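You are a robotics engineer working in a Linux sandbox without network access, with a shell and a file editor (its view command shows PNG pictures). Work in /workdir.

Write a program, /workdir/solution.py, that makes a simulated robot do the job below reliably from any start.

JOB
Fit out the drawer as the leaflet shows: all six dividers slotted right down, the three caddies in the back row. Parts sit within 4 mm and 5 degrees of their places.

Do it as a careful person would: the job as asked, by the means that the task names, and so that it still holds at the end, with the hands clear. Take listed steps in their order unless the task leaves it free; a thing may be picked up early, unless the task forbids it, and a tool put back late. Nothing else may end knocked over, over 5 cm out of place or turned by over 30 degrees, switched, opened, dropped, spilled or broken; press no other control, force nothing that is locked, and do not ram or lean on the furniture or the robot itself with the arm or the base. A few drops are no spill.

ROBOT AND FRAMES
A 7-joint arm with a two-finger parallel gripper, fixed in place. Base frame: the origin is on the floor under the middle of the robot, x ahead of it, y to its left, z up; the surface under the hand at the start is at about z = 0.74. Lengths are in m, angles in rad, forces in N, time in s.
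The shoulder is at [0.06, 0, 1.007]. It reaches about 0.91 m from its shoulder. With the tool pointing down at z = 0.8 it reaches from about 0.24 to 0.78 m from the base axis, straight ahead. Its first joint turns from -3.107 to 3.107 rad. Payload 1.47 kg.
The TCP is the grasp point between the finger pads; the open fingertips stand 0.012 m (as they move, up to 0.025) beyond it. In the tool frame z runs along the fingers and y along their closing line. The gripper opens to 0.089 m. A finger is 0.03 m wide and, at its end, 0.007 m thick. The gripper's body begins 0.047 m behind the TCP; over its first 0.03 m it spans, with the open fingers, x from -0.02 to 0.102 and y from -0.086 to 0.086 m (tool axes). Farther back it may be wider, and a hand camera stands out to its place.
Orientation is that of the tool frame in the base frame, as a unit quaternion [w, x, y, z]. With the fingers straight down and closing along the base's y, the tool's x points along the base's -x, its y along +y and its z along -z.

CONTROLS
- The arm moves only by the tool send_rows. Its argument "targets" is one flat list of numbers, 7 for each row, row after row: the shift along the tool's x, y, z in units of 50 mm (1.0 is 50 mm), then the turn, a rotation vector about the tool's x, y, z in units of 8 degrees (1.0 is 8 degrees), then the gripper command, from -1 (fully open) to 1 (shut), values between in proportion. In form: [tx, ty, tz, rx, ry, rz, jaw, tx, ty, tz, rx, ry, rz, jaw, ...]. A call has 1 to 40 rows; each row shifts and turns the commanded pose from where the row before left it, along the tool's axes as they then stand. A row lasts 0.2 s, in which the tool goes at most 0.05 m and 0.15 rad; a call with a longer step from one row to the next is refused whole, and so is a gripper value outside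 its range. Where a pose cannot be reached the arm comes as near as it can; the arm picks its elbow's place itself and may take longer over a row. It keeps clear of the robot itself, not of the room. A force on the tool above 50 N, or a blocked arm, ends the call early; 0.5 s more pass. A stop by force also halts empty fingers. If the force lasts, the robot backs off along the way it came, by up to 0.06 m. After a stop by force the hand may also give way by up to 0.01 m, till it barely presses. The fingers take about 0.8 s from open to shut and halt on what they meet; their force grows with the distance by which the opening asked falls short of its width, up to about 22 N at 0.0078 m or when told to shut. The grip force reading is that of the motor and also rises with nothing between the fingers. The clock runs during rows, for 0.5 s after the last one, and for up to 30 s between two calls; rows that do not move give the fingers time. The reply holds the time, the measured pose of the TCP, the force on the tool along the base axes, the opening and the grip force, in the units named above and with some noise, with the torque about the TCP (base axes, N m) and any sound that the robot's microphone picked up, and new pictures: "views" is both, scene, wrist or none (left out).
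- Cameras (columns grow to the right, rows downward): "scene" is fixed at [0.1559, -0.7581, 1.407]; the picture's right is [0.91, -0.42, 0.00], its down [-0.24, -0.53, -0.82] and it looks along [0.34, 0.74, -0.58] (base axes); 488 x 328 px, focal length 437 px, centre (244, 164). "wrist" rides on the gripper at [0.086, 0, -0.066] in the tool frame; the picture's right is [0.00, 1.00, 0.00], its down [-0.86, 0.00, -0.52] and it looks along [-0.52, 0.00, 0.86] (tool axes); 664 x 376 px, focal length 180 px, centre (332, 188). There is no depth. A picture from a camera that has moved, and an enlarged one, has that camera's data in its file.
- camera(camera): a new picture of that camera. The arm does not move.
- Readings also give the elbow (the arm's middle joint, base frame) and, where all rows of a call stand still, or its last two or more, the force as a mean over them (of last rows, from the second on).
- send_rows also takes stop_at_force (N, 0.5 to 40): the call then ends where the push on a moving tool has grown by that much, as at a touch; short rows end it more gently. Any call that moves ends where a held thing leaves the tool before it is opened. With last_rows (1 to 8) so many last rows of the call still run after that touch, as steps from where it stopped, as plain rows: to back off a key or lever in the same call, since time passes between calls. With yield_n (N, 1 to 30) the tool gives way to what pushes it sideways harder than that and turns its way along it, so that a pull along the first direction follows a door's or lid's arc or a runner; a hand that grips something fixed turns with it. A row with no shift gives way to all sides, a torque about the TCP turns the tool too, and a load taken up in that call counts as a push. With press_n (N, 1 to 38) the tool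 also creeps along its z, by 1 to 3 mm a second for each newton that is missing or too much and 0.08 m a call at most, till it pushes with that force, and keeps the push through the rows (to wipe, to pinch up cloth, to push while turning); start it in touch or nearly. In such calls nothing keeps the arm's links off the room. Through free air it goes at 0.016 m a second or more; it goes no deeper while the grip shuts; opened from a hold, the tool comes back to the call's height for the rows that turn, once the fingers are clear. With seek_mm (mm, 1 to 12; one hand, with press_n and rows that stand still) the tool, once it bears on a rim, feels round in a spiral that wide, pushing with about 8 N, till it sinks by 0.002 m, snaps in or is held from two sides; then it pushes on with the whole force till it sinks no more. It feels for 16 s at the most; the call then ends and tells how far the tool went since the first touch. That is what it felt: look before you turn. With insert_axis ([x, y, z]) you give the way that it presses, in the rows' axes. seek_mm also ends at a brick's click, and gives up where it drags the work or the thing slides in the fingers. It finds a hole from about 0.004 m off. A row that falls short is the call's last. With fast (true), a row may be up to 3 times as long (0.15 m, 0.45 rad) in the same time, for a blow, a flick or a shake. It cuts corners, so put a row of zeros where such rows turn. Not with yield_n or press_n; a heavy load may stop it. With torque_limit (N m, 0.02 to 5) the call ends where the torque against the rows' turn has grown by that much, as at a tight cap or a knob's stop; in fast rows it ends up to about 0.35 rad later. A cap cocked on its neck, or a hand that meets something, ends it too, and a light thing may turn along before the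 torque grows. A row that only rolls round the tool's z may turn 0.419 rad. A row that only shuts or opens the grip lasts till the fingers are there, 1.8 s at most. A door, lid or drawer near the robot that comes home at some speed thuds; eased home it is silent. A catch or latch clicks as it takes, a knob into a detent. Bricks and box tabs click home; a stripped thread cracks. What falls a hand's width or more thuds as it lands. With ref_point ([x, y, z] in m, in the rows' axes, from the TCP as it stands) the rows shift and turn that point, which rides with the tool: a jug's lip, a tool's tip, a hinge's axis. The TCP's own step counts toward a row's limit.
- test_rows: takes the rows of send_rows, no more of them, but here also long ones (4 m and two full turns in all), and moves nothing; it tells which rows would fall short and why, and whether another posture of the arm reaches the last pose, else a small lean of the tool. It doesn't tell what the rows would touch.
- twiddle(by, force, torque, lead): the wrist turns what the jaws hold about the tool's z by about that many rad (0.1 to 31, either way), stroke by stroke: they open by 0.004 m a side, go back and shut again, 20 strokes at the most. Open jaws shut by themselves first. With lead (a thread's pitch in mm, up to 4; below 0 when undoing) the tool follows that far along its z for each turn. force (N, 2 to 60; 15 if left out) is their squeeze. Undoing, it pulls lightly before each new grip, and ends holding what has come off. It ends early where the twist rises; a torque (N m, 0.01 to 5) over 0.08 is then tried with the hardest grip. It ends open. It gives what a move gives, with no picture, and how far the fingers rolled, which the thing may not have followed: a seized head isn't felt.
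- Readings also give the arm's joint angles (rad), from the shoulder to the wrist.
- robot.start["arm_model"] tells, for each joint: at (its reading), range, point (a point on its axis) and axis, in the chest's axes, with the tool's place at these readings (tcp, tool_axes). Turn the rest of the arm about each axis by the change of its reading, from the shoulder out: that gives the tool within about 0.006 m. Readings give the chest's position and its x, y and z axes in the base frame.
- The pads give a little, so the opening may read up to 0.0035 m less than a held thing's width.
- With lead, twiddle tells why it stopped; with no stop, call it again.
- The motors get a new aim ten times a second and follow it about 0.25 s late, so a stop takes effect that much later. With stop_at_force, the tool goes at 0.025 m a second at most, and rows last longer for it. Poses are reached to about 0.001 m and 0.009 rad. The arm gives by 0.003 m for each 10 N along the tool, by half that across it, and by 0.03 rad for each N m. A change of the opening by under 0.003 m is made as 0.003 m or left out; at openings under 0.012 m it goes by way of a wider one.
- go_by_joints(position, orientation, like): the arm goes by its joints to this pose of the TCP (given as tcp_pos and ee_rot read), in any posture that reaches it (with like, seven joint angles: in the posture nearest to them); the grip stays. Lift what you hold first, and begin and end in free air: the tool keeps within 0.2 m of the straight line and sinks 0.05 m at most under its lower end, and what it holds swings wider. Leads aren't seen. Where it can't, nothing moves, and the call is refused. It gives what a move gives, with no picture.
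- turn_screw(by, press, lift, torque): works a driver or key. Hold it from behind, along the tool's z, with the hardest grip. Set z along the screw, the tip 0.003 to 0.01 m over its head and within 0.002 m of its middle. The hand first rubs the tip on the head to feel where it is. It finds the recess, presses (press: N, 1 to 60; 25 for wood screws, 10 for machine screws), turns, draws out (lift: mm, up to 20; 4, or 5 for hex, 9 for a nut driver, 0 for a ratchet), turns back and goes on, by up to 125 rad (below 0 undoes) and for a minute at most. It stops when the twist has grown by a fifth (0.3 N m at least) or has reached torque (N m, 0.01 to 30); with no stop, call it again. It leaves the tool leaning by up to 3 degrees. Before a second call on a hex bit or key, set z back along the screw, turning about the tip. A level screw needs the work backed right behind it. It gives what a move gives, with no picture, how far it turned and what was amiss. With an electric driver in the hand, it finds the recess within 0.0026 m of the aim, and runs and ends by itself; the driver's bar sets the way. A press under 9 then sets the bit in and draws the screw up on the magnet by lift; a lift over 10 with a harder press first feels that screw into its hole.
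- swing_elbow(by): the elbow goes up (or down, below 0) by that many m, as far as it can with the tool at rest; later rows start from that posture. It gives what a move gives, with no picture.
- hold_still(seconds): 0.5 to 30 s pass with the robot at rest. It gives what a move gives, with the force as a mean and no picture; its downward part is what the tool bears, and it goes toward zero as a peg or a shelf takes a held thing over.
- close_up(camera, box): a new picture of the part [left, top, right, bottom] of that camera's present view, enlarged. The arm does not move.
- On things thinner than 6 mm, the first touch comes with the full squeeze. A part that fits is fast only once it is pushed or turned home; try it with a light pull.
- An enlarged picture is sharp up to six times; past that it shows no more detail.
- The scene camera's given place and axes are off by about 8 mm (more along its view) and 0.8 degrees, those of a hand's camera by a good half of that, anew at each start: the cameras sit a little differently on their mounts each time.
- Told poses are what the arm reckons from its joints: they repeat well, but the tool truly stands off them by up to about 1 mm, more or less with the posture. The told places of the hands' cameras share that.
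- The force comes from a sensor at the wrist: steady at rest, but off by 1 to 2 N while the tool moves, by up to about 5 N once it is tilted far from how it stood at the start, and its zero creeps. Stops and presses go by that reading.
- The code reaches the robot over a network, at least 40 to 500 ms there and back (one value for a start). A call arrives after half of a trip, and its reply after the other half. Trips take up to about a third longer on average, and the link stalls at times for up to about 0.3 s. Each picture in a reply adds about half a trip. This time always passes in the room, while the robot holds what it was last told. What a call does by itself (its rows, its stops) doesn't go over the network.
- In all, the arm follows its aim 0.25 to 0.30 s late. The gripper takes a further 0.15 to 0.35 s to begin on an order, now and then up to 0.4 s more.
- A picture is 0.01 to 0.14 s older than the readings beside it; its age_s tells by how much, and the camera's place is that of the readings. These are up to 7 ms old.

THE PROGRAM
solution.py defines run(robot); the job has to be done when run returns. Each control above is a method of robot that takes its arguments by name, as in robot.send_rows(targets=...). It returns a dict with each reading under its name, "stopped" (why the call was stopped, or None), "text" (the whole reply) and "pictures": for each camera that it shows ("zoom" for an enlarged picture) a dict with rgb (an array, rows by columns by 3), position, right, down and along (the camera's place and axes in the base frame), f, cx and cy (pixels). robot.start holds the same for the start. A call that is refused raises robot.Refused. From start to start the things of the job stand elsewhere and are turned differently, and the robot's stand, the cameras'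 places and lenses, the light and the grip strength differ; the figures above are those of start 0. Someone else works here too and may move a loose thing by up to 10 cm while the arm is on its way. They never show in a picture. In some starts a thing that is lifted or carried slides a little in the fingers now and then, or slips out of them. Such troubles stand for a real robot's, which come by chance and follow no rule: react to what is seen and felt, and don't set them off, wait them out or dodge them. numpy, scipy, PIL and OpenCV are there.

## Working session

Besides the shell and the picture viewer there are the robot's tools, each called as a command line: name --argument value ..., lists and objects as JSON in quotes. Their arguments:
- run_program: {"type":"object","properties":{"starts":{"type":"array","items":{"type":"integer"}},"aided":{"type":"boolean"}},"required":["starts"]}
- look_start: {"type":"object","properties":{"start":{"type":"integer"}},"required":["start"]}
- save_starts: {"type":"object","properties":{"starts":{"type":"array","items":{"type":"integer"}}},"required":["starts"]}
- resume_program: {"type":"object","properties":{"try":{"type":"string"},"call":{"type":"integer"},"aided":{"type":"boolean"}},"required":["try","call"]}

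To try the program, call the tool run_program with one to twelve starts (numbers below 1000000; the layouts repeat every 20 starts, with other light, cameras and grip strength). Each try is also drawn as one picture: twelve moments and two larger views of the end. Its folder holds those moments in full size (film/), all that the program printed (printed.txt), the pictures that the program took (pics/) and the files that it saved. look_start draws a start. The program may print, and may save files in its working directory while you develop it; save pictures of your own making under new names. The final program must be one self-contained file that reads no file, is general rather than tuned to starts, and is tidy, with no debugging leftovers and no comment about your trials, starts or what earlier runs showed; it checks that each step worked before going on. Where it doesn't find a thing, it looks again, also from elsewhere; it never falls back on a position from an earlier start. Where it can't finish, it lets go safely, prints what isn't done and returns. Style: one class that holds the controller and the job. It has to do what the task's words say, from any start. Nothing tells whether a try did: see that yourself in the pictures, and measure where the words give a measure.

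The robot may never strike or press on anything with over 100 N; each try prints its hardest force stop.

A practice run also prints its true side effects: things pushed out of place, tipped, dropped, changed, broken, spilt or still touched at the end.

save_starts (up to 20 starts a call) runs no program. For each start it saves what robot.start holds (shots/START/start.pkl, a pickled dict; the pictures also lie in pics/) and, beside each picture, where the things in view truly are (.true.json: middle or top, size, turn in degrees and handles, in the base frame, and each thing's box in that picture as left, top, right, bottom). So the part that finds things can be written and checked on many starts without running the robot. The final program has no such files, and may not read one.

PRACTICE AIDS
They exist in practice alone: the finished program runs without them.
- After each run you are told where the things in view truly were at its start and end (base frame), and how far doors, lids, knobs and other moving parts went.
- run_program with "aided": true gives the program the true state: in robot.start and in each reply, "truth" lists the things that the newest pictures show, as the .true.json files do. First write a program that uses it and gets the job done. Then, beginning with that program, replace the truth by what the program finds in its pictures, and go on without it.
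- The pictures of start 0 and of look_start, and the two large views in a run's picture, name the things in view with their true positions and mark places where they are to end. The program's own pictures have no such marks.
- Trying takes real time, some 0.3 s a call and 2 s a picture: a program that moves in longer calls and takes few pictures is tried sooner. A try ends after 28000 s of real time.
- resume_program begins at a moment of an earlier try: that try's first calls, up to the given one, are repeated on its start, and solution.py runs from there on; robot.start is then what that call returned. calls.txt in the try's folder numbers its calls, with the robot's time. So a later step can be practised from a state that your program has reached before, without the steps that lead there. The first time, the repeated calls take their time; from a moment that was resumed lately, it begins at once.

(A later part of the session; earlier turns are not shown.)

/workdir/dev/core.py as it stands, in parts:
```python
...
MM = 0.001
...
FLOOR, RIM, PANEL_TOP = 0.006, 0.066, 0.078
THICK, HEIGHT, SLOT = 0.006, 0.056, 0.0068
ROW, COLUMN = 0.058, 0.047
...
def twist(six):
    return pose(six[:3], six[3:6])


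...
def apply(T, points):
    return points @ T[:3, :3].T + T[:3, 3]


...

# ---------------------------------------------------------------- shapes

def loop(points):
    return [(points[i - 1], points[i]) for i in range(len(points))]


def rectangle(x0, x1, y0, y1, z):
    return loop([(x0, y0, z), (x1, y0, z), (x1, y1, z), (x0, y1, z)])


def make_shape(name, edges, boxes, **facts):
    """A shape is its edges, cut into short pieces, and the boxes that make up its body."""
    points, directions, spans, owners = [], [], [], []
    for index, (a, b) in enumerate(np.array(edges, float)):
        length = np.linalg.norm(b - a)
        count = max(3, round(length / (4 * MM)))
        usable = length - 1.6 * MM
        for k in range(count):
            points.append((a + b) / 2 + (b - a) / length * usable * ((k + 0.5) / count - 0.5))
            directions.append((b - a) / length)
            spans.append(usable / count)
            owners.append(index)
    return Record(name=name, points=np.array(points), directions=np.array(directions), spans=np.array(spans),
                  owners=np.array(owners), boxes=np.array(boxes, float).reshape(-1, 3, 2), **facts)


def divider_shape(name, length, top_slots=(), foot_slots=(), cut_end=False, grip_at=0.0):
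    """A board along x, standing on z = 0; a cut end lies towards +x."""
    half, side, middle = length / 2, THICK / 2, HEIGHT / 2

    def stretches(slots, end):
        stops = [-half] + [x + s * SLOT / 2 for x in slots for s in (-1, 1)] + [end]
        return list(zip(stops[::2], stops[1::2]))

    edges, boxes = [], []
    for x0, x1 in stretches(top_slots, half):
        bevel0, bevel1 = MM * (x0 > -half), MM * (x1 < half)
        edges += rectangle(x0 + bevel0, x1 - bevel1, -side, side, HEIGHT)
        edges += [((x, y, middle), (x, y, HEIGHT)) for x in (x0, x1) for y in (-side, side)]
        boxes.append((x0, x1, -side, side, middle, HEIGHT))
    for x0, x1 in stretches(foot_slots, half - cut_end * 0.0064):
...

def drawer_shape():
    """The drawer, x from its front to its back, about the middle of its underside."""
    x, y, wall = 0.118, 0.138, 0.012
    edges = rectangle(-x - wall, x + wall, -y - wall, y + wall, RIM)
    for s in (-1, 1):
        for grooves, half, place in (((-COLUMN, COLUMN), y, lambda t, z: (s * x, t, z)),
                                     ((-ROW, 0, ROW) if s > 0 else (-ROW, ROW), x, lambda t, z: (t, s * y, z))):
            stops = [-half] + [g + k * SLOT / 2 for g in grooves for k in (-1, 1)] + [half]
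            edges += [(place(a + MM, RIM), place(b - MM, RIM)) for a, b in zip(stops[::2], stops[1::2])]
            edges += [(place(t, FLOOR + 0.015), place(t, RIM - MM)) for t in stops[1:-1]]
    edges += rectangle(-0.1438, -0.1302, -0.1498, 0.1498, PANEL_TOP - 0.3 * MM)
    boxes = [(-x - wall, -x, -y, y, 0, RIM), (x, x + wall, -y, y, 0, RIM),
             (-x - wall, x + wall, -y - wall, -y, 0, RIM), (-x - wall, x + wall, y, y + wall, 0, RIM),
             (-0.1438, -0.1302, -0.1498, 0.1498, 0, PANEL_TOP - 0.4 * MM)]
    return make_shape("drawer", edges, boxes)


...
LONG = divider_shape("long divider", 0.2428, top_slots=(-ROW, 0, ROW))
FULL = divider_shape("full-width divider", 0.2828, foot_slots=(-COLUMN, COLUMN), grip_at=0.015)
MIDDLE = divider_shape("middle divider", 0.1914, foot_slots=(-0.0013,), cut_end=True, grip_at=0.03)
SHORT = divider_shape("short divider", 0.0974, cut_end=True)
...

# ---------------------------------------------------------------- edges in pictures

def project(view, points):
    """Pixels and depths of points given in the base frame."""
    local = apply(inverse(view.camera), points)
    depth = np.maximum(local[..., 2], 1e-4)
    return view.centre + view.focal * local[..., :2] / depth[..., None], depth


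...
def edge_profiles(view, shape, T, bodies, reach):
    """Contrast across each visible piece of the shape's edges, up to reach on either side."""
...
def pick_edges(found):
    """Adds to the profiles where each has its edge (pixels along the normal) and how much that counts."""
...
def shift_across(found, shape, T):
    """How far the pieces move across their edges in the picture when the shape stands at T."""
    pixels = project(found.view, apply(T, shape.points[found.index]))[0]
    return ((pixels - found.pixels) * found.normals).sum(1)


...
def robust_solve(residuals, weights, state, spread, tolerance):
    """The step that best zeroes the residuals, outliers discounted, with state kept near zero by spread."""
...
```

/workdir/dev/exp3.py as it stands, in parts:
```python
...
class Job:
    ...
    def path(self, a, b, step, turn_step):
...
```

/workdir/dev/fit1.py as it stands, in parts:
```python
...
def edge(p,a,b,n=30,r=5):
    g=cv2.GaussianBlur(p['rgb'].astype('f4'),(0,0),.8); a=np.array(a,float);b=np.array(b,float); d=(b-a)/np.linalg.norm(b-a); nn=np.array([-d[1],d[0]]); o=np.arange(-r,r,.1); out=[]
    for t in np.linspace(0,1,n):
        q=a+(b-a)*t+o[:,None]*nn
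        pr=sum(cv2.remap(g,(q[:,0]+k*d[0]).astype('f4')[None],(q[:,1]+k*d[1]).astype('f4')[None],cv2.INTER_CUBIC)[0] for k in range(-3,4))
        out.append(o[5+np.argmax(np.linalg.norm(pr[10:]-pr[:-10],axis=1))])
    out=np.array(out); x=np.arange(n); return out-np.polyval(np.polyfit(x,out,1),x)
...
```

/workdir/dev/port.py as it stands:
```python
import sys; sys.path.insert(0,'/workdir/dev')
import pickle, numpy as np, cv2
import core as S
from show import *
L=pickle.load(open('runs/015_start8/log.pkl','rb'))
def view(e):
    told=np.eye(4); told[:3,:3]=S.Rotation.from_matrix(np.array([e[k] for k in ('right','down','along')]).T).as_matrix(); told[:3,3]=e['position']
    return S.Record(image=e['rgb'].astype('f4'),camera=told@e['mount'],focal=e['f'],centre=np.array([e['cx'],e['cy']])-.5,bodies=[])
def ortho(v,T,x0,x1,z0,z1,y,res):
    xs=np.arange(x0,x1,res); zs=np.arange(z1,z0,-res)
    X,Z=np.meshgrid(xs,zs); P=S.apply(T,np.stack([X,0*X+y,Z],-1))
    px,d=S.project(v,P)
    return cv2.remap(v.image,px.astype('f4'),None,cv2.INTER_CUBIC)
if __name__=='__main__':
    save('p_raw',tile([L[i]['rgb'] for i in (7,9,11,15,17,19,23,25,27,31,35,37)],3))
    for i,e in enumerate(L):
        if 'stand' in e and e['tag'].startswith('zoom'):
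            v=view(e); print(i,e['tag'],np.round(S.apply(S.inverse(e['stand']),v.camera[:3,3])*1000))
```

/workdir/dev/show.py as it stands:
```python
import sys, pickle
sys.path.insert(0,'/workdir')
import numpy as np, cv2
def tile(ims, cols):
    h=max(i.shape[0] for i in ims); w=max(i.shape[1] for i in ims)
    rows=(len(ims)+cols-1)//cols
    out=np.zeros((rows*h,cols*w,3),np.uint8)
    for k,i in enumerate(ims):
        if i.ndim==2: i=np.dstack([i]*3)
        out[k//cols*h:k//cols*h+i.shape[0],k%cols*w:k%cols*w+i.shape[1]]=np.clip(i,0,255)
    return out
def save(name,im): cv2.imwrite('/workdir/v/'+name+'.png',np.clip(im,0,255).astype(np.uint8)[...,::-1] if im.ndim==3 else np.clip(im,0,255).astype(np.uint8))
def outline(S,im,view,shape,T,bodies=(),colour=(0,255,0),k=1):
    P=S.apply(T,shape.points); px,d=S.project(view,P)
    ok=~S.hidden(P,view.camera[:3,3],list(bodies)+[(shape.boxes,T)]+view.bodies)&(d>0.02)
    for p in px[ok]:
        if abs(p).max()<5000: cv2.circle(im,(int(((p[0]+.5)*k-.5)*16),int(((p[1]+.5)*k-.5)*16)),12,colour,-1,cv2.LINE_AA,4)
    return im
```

View /workdir/v/p_raw.png

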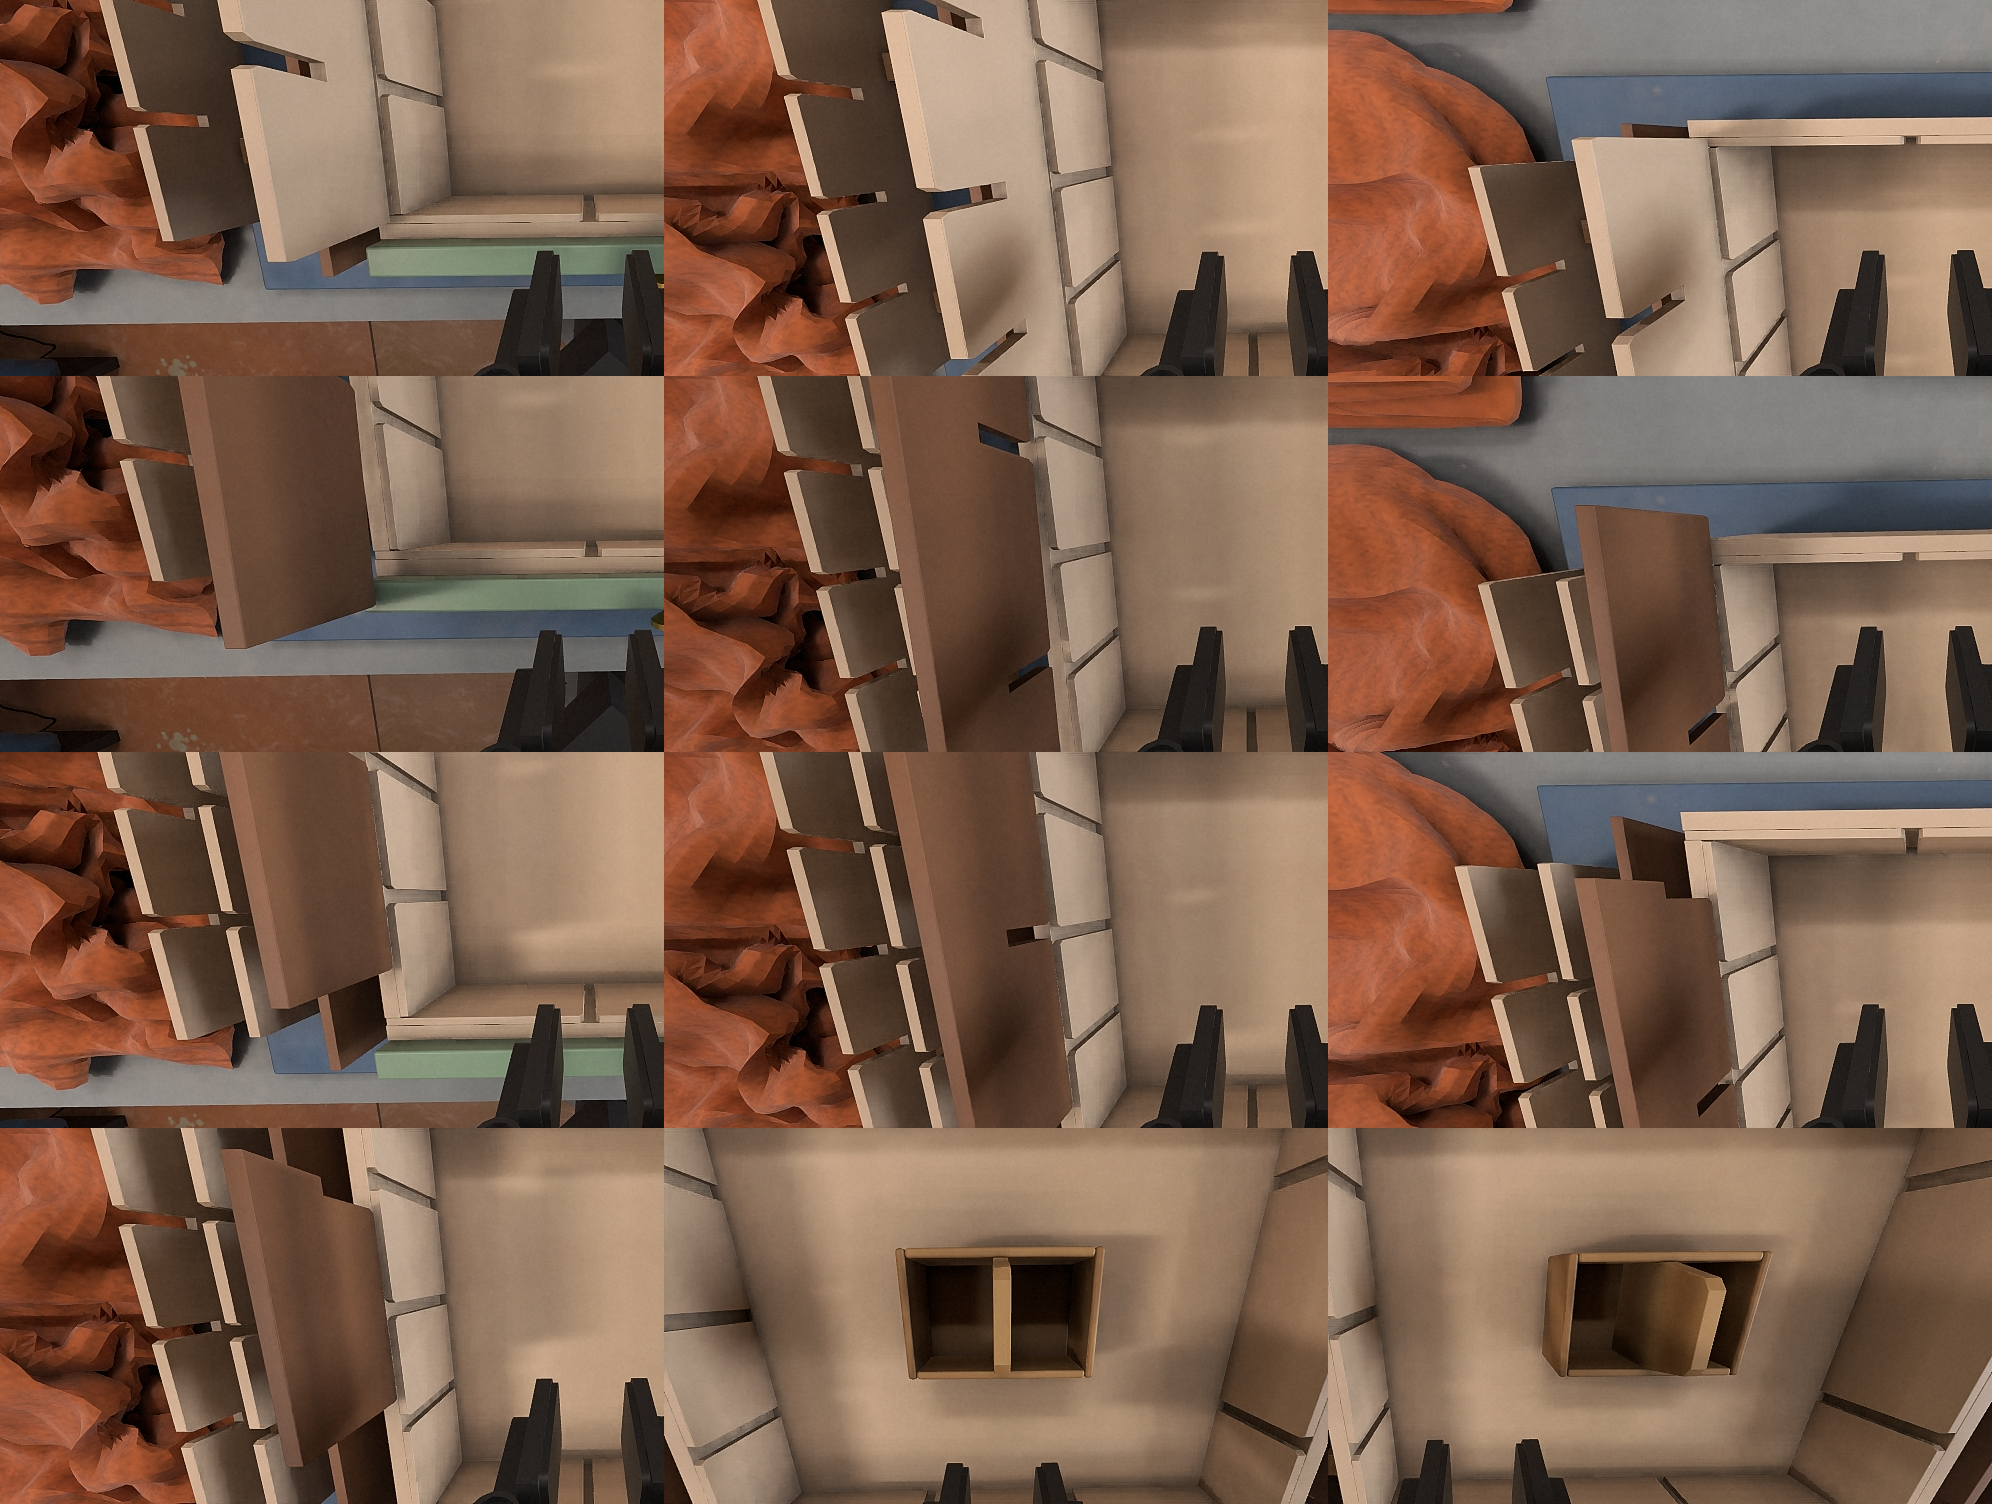

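```bash
cd /workdir; cat > dev/port2.py <<'E'
from port import *
res=0.0002
ims=[]
def grid(im,x0,z1,res):
    im=im.copy()
    for x in range(int(np.ceil(x0*100)),int(x0*100+im.shape[1]*res*100)+1):
        u=int(round((x/100-x0)/res)); cv2.line(im,(u,0),(u,8),(0,255,0),1); cv2.putText(im,str(x*10),(u-10,20),0,0.35,(0,255,0))
    for z in range(-1,8):
        u=int(round((z1-z/100)/res)); cv2.line(im,(0,u),(8,u),(0,255,0),1); cv2.putText(im,str(z*10),(10,u+4),0,0.35,(0,255,0))
    return im
for ids,shape in (((7,9,11),S.LONG),((15,17,19),S.FULL),((23,25,27),S.MIDDLE),((31,),S.SHORT)):
    h=shape.length/2+0.01
    row=[]
    cuts=np.linspace(-h,h,len(ids)+1)
    for i,a,b in zip(ids,cuts,cuts[1:]):
        e=L[i]; row.append(ortho(view(e),e['stand'],a,b,-0.012,0.066,-0.003,res))
    im=grid(np.ascontiguousarray(np.hstack(row).clip(0,255).astype('u1')),-h,0.066,res)
    ims.append(im)
save('p_ortho',tile(ims,1))
E
cd dev; sed -i "s#runs/015#/workdir/runs/015#" port.py; python port2.py
```

```text
(no output)
```

View /workdir/v/p_ortho.png

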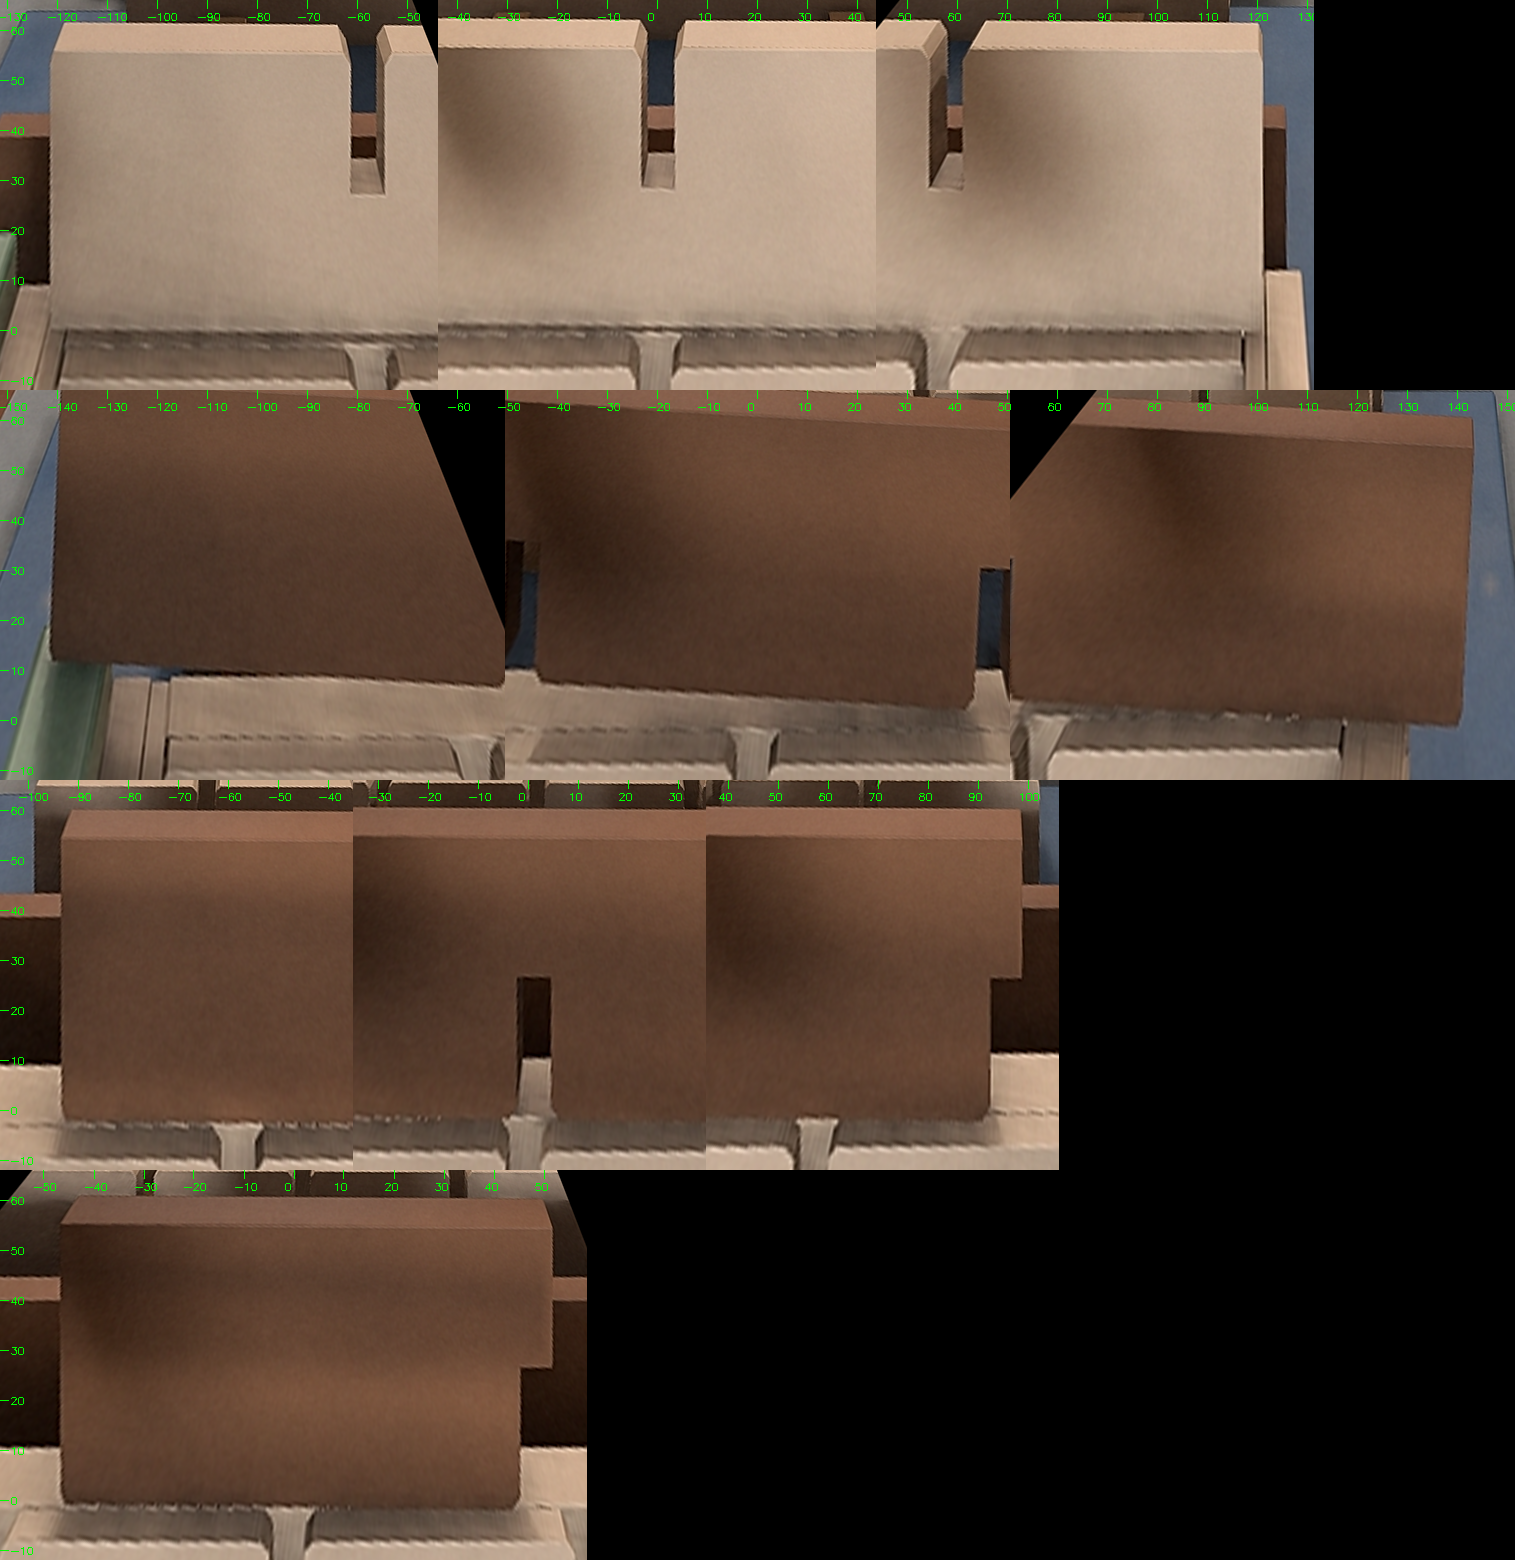

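```bash
cd /workdir/dev; cat > port3.py <<'E'
from port import *
res=0.0002
def plane(v,T,o,ex,ey,a0,a1,b0,b1):
    A,B=np.meshgrid(np.arange(a0,a1,res),np.arange(b1,b0,-res))
    P=S.apply(T,np.array(o)+A[...,None]*np.array(ex)+B[...,None]*np.array(ey))
    im=cv2.remap(v.image,S.project(v,P)[0].astype('f4'),None,cv2.INTER_CUBIC)
    im=np.ascontiguousarray((255*(im.clip(0,255)/255)**0.7).astype('u1'))
    for x in range(int(np.ceil(a0*100)),int(a1*100)+1):
        u=int(round((x/100-a0)/res)); cv2.line(im,(u,0),(u,8),(0,255,0),1); cv2.putText(im,str(x*10),(u-10,20),0,0.35,(0,255,0))
    for z in range(int(np.ceil(b0*100)),int(b1*100)+1):
        u=int(round((b1-z/100)/res)); cv2.line(im,(0,u),(8,u),(0,255,0),1); cv2.putText(im,str(z*10),(10,u+4),0,0.35,(0,255,0))
    return im
ims=[]
for i in (35,37,39,41):
    e=L[i]; ims.append(plane(view(e),e['stand'],(0,0,0.047),(1,0,0),(0,1,0),-0.045,0.045,-0.055,0.055))
for i in (35,39):
    e=L[i]; ims.append(plane(view(e),e['stand'],(0,0,0.078),(1,0,0),(0,1,0),-0.045,0.045,-0.055,0.055))
e=L[37]; ims.append(plane(view(e),e['stand'],(0,0.003,0),(1,0,0),(0,0,1),-0.045,0.045,-0.01,0.1))
e=L[41]; ims.append(plane(view(e),e['stand'],(0.0275,0,0),(0,1,0),(0,0,1),-0.045,0.045,-0.01,0.1))
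save('p_ortho',tile(ims,4))
E
python port3.py
```

```text
(no output)
```

View /workdir/v/p_ortho.png

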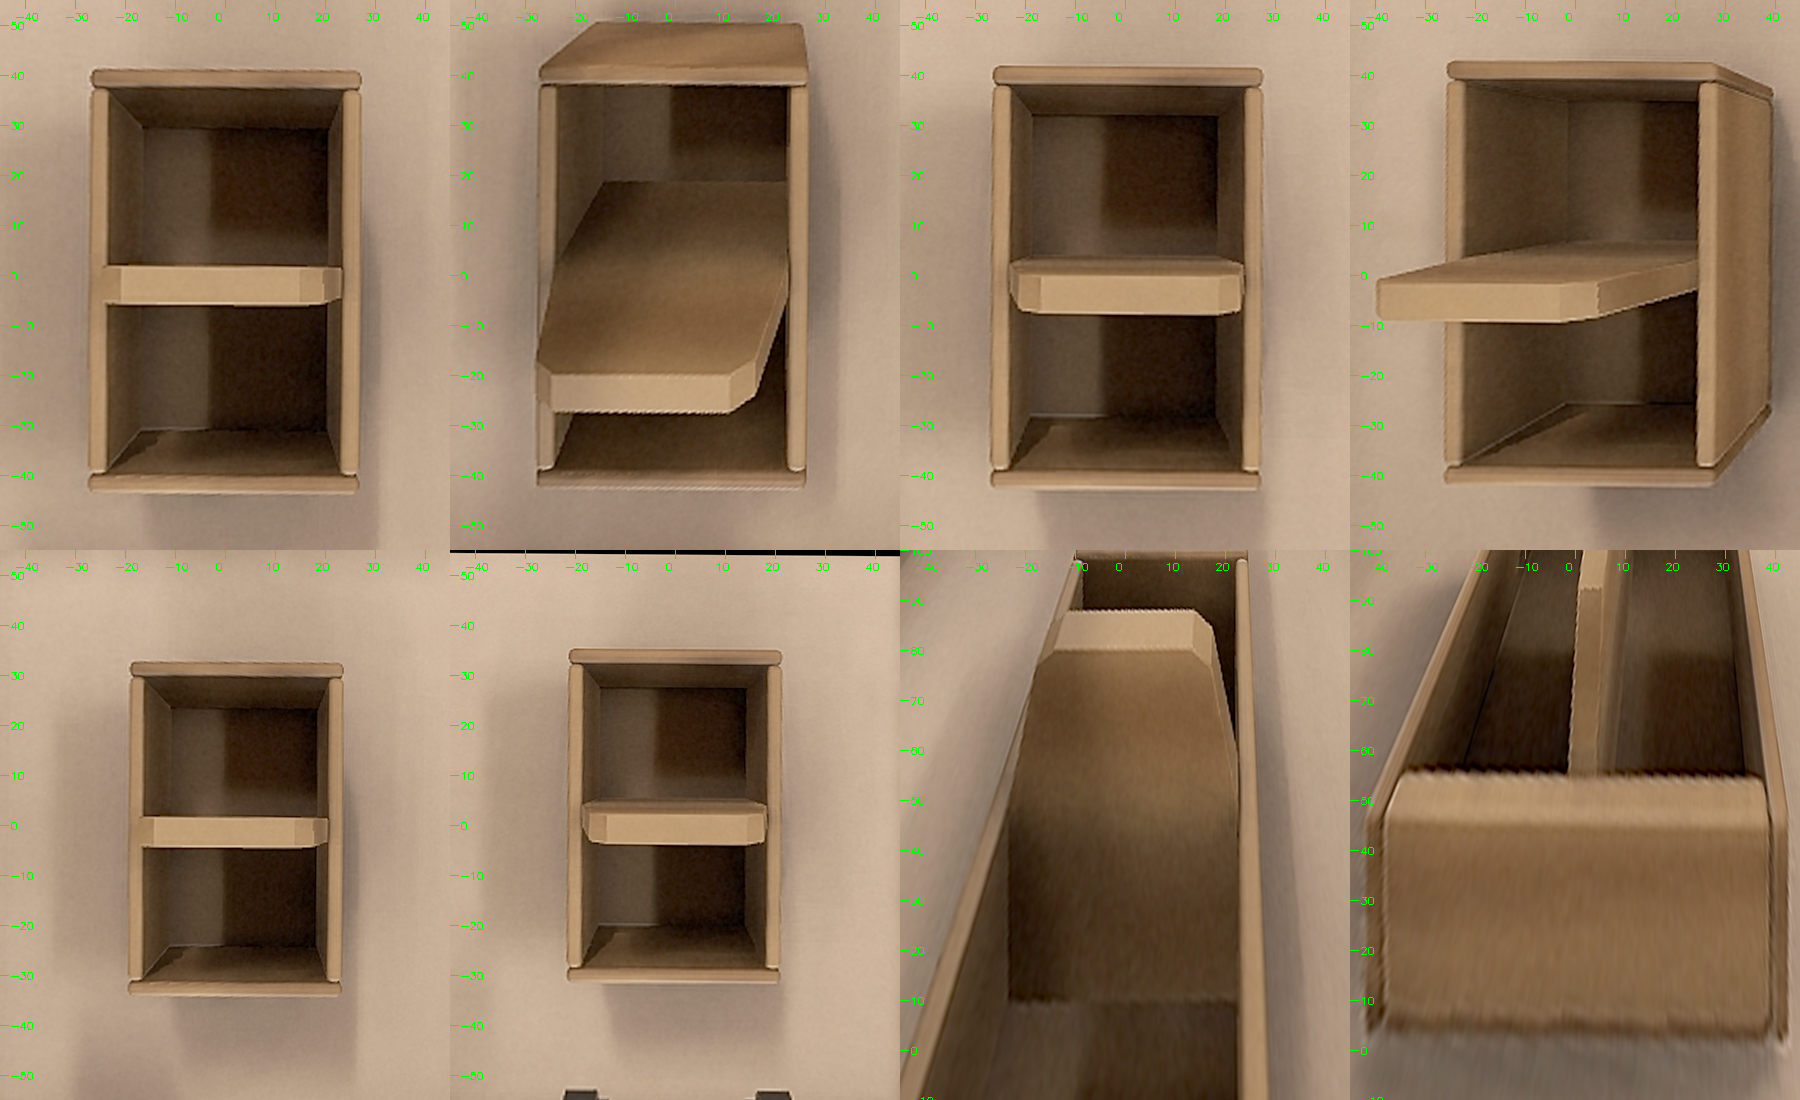

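```bash
cd /workdir/dev; python - <<'E'
import json,glob,numpy as np,pickle
for s in range(20):
    T={}
    for f in glob.glob(f'/workdir/shots/{s}/pics/*.true.json'):
        d=json.load(open(f)); d=d if isinstance(d,list) else d.get('things',d)
        for t in d:
            T.setdefault(t['name'],[]).append((f.split('_')[-1][:5],t))
    st=pickle.load(open(f'/workdir/shots/{s}/start.pkl','rb'))
    g=T.get('grooved drawer'); l=[k for k in T if 'leaflet' in k]
    print(s,st['tcp_pos'],[(c,) for c,_ in g] if g else None, g and (g[0][1]['centre'],g[0][1]['yaw']), l and {k:v for k,v in T[l[0]][0][1].items() if k in('centre','size','top')})
E
python - <<'E'
import sys; sys.path.insert(0,'/workdir/dev')
from port import *
ims=[cv2.resize(L[i]['rgb'][y:y+130,x:x+200],None,fx=4,fy=4,interpolation=cv2.INTER_CUBIC) for i,x,y in ((27,330,30),(23,340,210),(19,360,140),(15,330,20))]
save('p_raw',tile(ims,2))
E
```

```text
0 [0.399, -0.1835, 1.0456] [('wrist',), ('scene',)] ([0.444, 0.005, 0.788], -90.0) []
1 [0.4415, 0.0448, 1.0864] [('wrist',), ('scene',)] ([0.451, 0.318, 0.788], -45.0) []
2 [0.4484, -0.0014, 1.0576] None None []
3 [0.3764, 0.106, 1.0831] [('wrist',), ('scene',)] ([0.345, 0.424, 0.788], -45.0) []
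4 [0.3912, -0.0269, 1.1048] None None []
5 [0.4555, 0.0809, 1.0509] [('wrist',), ('scene',)] ([0.394, 0.005, 0.788], -90.0) {'centre': [0.735, -0.089, 0.873], 'size': [0.42, 0.193, 0.265]}
6 [0.4453, -0.1593, 1.0847] [('wrist',), ('scene',)] ([0.394, 0.005, 0.788], -90.0) []
7 [0.3839, 0.2589, 1.0722] [('wrist',), ('scene',)] ([0.522, 0.318, 0.788], -45.0) []
8 [0.2672, 0.3669, 1.0279] [('wrist',), ('scene',)] ([0.345, 0.353, 0.788], -45.0) []
9 [0.3414, -0.3271, 1.0551] [('wrist',), ('scene',)] ([0.443, -0.045, 0.788], -90.0) []
10 [0.4066, 0.0825, 1.0527] [('wrist',), ('scene',)] ([0.416, 0.424, 0.788], -45.0) []
11 [0.2134, 0.2904, 1.0734] [('wrist',), ('scene',)] ([0.38, 0.388, 0.788], -45.0) []
12 [0.4542, 0.0894, 1.0084] [('wrist',), ('scene',)] ([0.416, 0.282, 0.788], -45.0) []
13 [0.3637, -0.3148, 1.0669] [('wrist',), ('scene',)] ([0.444, -0.045, 0.788], -90.0) []
14 [0.4093, 0.2989, 1.1073] [('wrist',), ('scene',)] ([0.451, 0.247, 0.788], -45.0) []
15 [0.2014, 0.4005, 1.0955] [('wrist',), ('scene',)] ([0.486, 0.282, 0.788], -45.0) []
16 [0.4379, 0.2655, 1.1053] [('wrist',), ('scene',)] ([0.451, 0.388, 0.788], -45.0) []
17 [0.3737, 0.2012, 1.1162] [('wrist',), ('scene',)] ([0.345, 0.353, 0.788], -45.0) []
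18 [0.2232, -0.3726, 1.1011] None None []
19 [0.4561, 0.0663, 1.0305] [('wrist',), ('scene',)] ([0.451, 0.318, 0.788], -45.0) []
```

View /workdir/v/p_raw.png

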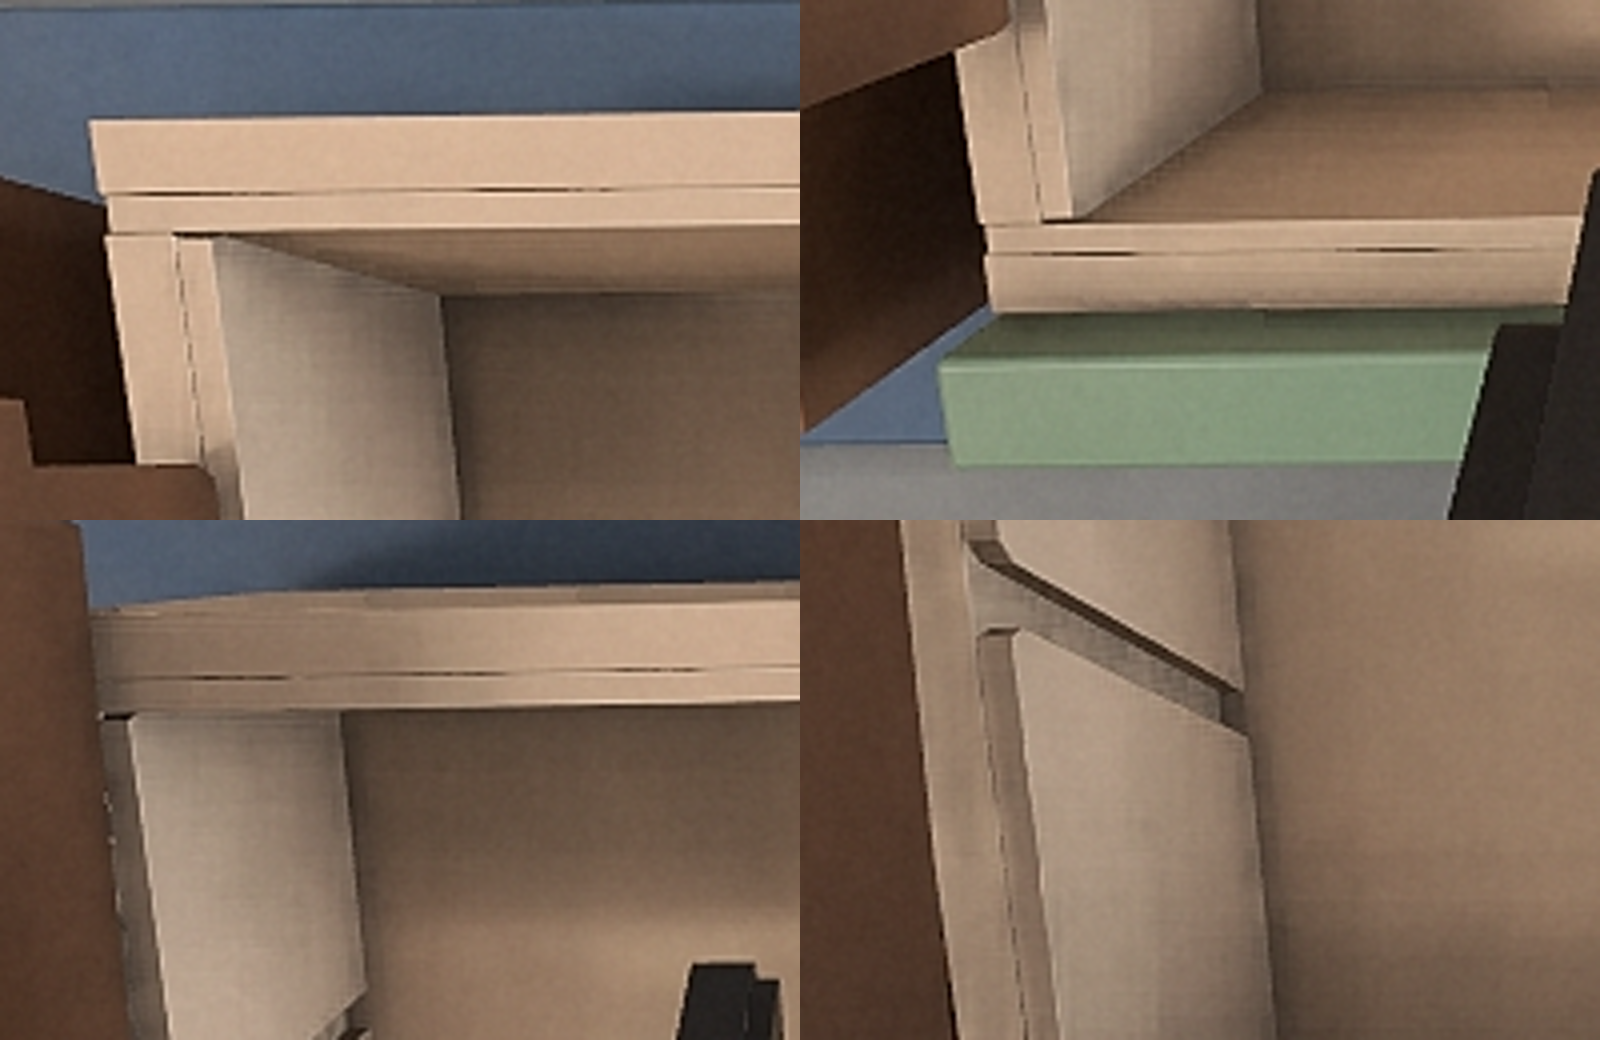

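```bash
cd /workdir/dev; python - <<'E'
import pickle,json,glob
from show import *
ims=[]
for s in (2,4,18):
    st=pickle.load(open(f'/workdir/shots/{s}/start.pkl','rb'))
    ims+=[st['pictures']['scene']['rgb'],st['pictures']['wrist']['rgb']]
    for f in glob.glob(f'/workdir/shots/{s}/pics/*.true.json'):
        d=json.load(open(f)); d=d if isinstance(d,list) else d.get('things',d)
        print(s,[t['name'] for t in d])
save('p_raw',tile(ims,2))
E
```

```text
2 ['long divider', 'long divider', 'full-width divider', 'middle divider', 'short divider', 'short divider', 'oak caddy', 'oak caddy', 'oak caddy', 'orange t-shirt']
2 ['long divider', 'long divider', 'full-width divider', 'middle divider', 'short divider', 'short divider', 'oak caddy', 'oak caddy', 'oak caddy', 'orange t-shirt']
4 ['long divider', 'long divider', 'full-width divider', 'middle divider', 'short divider', 'short divider', 'oak caddy', 'oak caddy', 'oak caddy']
4 ['long divider', 'long divider', 'full-width divider', 'middle divider', 'short divider', 'short divider', 'oak caddy', 'oak caddy', 'oak caddy']
18 ['long divider', 'long divider', 'full-width divider', 'middle divider', 'short divider', 'short divider', 'oak caddy', 'oak caddy', 'oak caddy', 'orange t-shirt']
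18 ['long divider', 'long divider', 'full-width divider', 'middle divider', 'short divider', 'short divider', 'oak caddy', 'oak caddy', 'oak caddy', 'orange t-shirt']
```

View /workdir/v/p_raw.png

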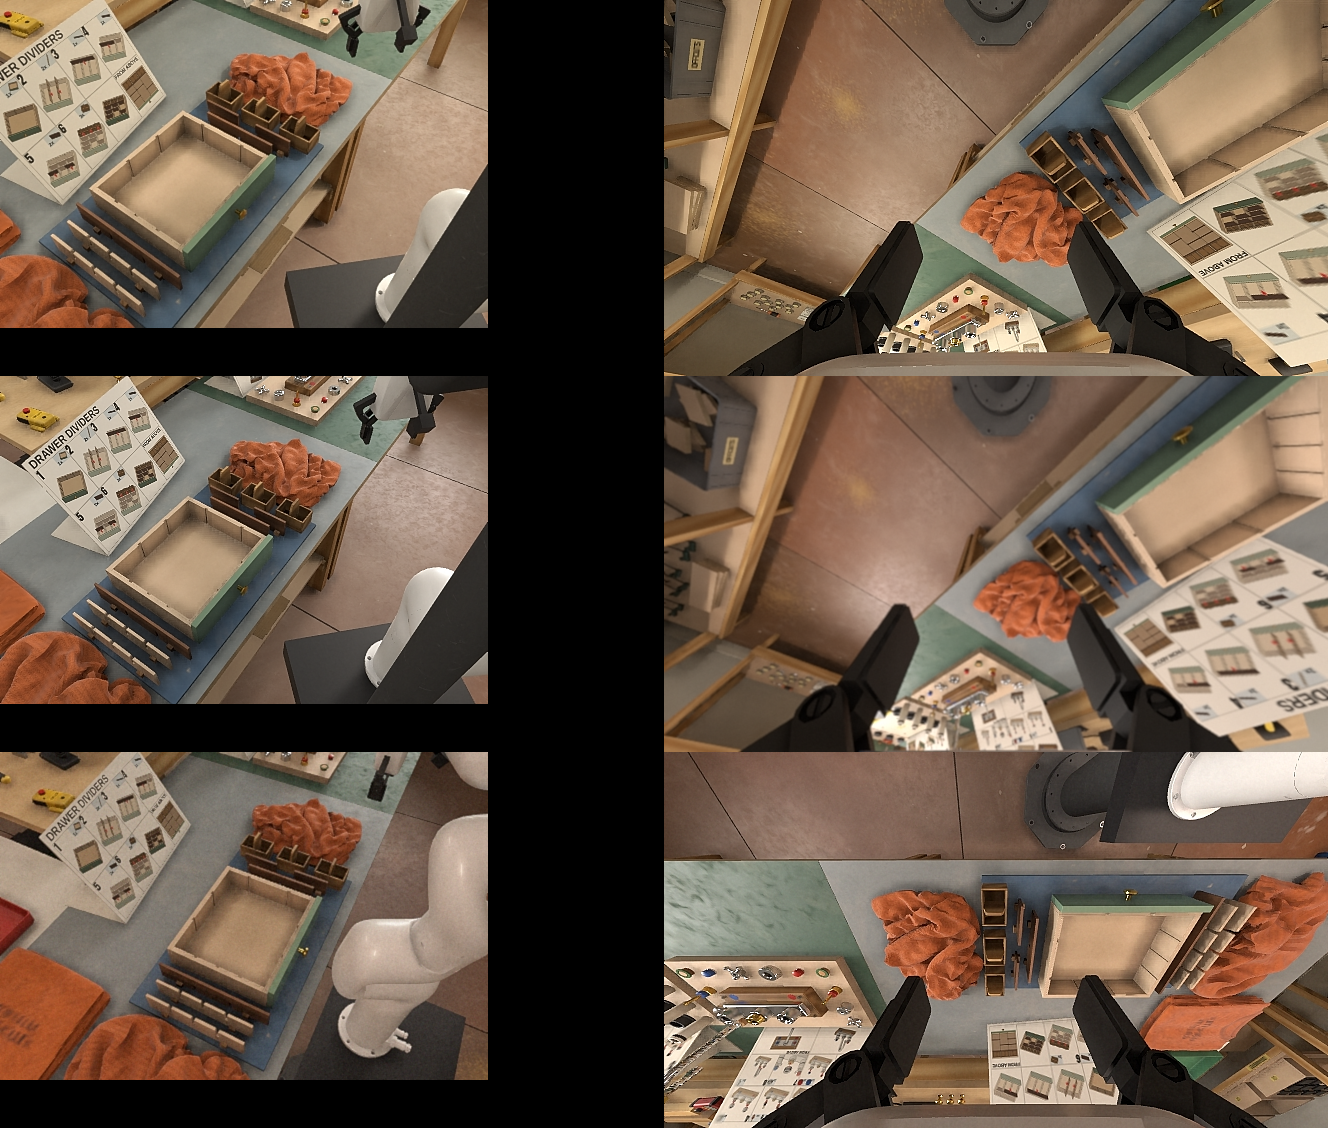

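```bash
cd /workdir/dev; python - <<'E'
src=open('core.py').read()
head=src[:src.index('# ---------------------------------------------------------------- shapes')]
edges=src[src.index('# ---------------------------------------------------------------- edges in pictures'):]
shapes='''# ---------------------------------------------------------------- shapes

def loop(points):
    return [(points[i - 1], points[i]) for i in range(len(points))]


def rectangle(x0, x1, y0, y1, z):
    return loop([(x0, y0, z), (x1, y0, z), (x1, y1, z), (x0, y1, z)])


def plate_edges(outline):
    """The edges of a plate in the xz plane with that outline."""
    near, far = ([(x, side * THICK / 2, z) for x, z in outline] for side in (-1, 1))
    return loop(near) + loop(far) + list(zip(near, far))


def make_shape(name, edges, boxes, **facts):
    """A shape is its edges, cut into short pieces, and the boxes that make up its body."""
    edges = np.array([(a, b) for a, b in edges if np.linalg.norm(np.subtract(b, a)) > 4 * MM])
    points, directions, spans = [], [], []
    for a, b in edges:
        length = np.linalg.norm(b - a)
        count, usable = max(2, round(length / (4 * MM))), length - 1.6 * MM
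        for k in range(count):
            points.append((a + b) / 2 + (b - a) / length * usable * ((k + 0.5) / count - 0.5))
            directions.append((b - a) / length)
            spans.append(usable / count)
    return Record(name=name, edges=edges, points=np.array(points), directions=np.array(directions),
                  spans=np.array(spans), boxes=np.array(boxes, float).reshape(-1, 3, 2), **facts)


def divider_shape(name, length, top_slots=(), foot_slots=(), cut_end=False, grip_at=0.0):
    """A board along x, standing on z = 0; a cut end lies towards +x."""
    half, side, waist, gap = length / 2, THICK / 2, HEIGHT / 2, SLOT / 2
    foot_end = half - cut_end * CUT

    def slot(x, mouth, way):
        shoulder = mouth + way * 0.003
        return [(x - way * (gap + 0.0012), mouth), (x - way * gap, shoulder), (x - way * gap, waist),
                (x + way * gap, waist), (x + way * gap, shoulder), (x + way * (gap + 0.0012), mouth)]

    outline = [(-half, 0)] + [p for x in foot_slots for p in slot(x, 0, 1)] + [(foot_end, 0)]
    outline += [(foot_end, waist), (half, waist)] * cut_end + [(half, HEIGHT)]
    outline += [p for x in top_slots[::-1] for p in slot(x, HEIGHT, -1)] + [(-half, HEIGHT)]
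    boxes = []
    for slots, end, heights in ((foot_slots, foot_end, (0, waist + MM)), (top_slots, half, (waist, HEIGHT))):
        stops = [-half] + [x + s * gap for x in slots for s in (-1, 1)] + [end]
        boxes += [(x0, x1, -side, side, *heights) for x0, x1 in zip(stops[::2], stops[1::2])]
    return make_shape(name, plate_edges(outline), boxes, length=length, width=THICK, height=HEIGHT, rim=HEIGHT,
                      cut_end=cut_end, grip_at=grip_at)


def caddy_shape(x=0.0272, y=0.0427, rim=0.0455, wall=0.003, top=0.078, crown=0.014, shoulder=0.018, drop=0.004):
    """An open box along y with its handle across the middle, along x."""
    side = THICK / 2
    edges = rectangle(-x, x, -y, y, rim) + rectangle(wall - x, x - wall, wall - y, y - wall, rim)
    edges += rectangle(-x, x, -y, y, 0.0005) + [((a, b, 0), (a, b, rim)) for a in (-x, x) for b in (-y, y)]
    handle = [(x - wall, rim), (shoulder, top - drop), (crown, top)]
    edges += [edge for edge in plate_edges(handle + [(-a, z) for a, z in handle[::-1]]) if max(edge[0][2], edge[1][2]) > rim]
    boxes = [(-x, x, -y, wall - y, 0, rim), (-x, x, y - wall, y, 0, rim), (-x, wall - x, -y, y, 0, rim),
             (x - wall, x, -y, y, 0, rim), (-x, x, -y, y, 0, 0.004), (-x, x, -side, side, 0, rim),
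             (-shoulder, shoulder, -side, side, 0, top - drop), (-crown, crown, -side, side, 0, top)]
    return make_shape("caddy", edges, boxes, length=2 * x, width=2 * y, height=top, rim=rim, cut_end=False, grip_at=0.0)


'''
rest=src[src.index('def drawer_shape'):src.index('# ---------------------------------------------------------------- edges in pictures')]
rest=rest.replace('return make_shape("drawer", edges, boxes)','return make_shape("drawer", edges, boxes, rim=RIM, cut_end=True)')
rest=rest.replace("(-0.1438, -0.1302, -0.1498, 0.1498, 0, PANEL_TOP - 0.4 * MM)]","(-0.1438, -0.1302, -0.1498, 0.1498, 0, PANEL_TOP - 0.4 * MM), (-x, x, -y, y, 0, FLOOR)]")
rest=rest.replace(", grip_at=0.015","").replace("grip_at=0.03","grip_at=0.021")
head=head.replace("THICK, HEIGHT, SLOT = 0.006, 0.056, 0.0068","THICK, HEIGHT, SLOT, CUT = 0.006, 0.056, 0.0068, 0.0064")
open('lib.py','w').write(head+shapes+rest+edges)
E
cat > fitcaddy.py <<'E'
from port import *
import lib as S
def vw(e):
    v=view(e); v.image=cv2.GaussianBlur(v.image,(0,0),0.7); return v
V=[vw(L[i]) for i in (35,37,39,41)]
T0=L[35]['stand']
p=np.array([0.0272,0.0427,0.0455,0.003,0.078,0.014,0.018,0.004]); st=np.zeros(6)
for reach in (1.5e-3,1e-3,1e-3,.7e-3,.7e-3):
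    sh=S.caddy_shape(*p); T=T0@S.twist(st)
    F=[S.pick_edges(S.edge_profiles(v,sh,T,[],reach)) for v in V]
    def res(d):
        s2=S.caddy_shape(*(p+d[6:]))
        if len(s2.points)!=len(sh.points): s2=sh
        return np.concatenate([S.shift_across(f,s2,T0@S.twist(st+d[:6]))-f.offset for f in F])
    w=np.concatenate([f.weight for f in F])
    d,e=S.robust_solve(res,w,np.r_[st,0*p],np.array([.005,.005,.001,.002,.002,.02]+[.002]*8),0.5)
    st+=d[:6]; p+=d[6:]
    print((st*1000).round(2),(p*1000).round(2),np.median(abs(res(0*d))))
sh=S.caddy_shape(*p)
save('p_raw',tile([outline(S,cv2.resize(L[i]['rgb'],None,fx=3,fy=3,interpolation=cv2.INTER_CUBIC),v,sh,T0@S.twist(st),k=3)[250:850,550:1450] for i,v in zip((35,37,39,41),V)],2))
E
python fitcaddy.py
```

```text
[-0.14 -0.14  0.12  0.52  0.67 -5.56] [27.23 42.92 45.02  3.21 78.96 13.93 18.18  5.25] 1.0972620456402296
[-0.17 -0.18  0.09  0.71  0.8  -6.81] [27.27 43.06 44.95  3.28 79.61 13.82 18.17  5.92] 0.9252325954059284
[-0.16 -0.29  0.1   0.54  0.77 -7.18] [27.27 43.2  45.02  3.32 79.48 13.79 18.28  5.58] 0.807325877667599
[-0.14 -0.31  0.16  0.9   0.82 -7.35] [27.26 43.28 45.    3.3  79.36 13.75 18.28  5.57] 0.6550004490270621
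[-0.12 -0.33  0.17  1.1   0.74 -7.61] [27.25 43.29 45.03  3.27 79.3  13.59 18.31  5.49] 0.6436330540695839
```

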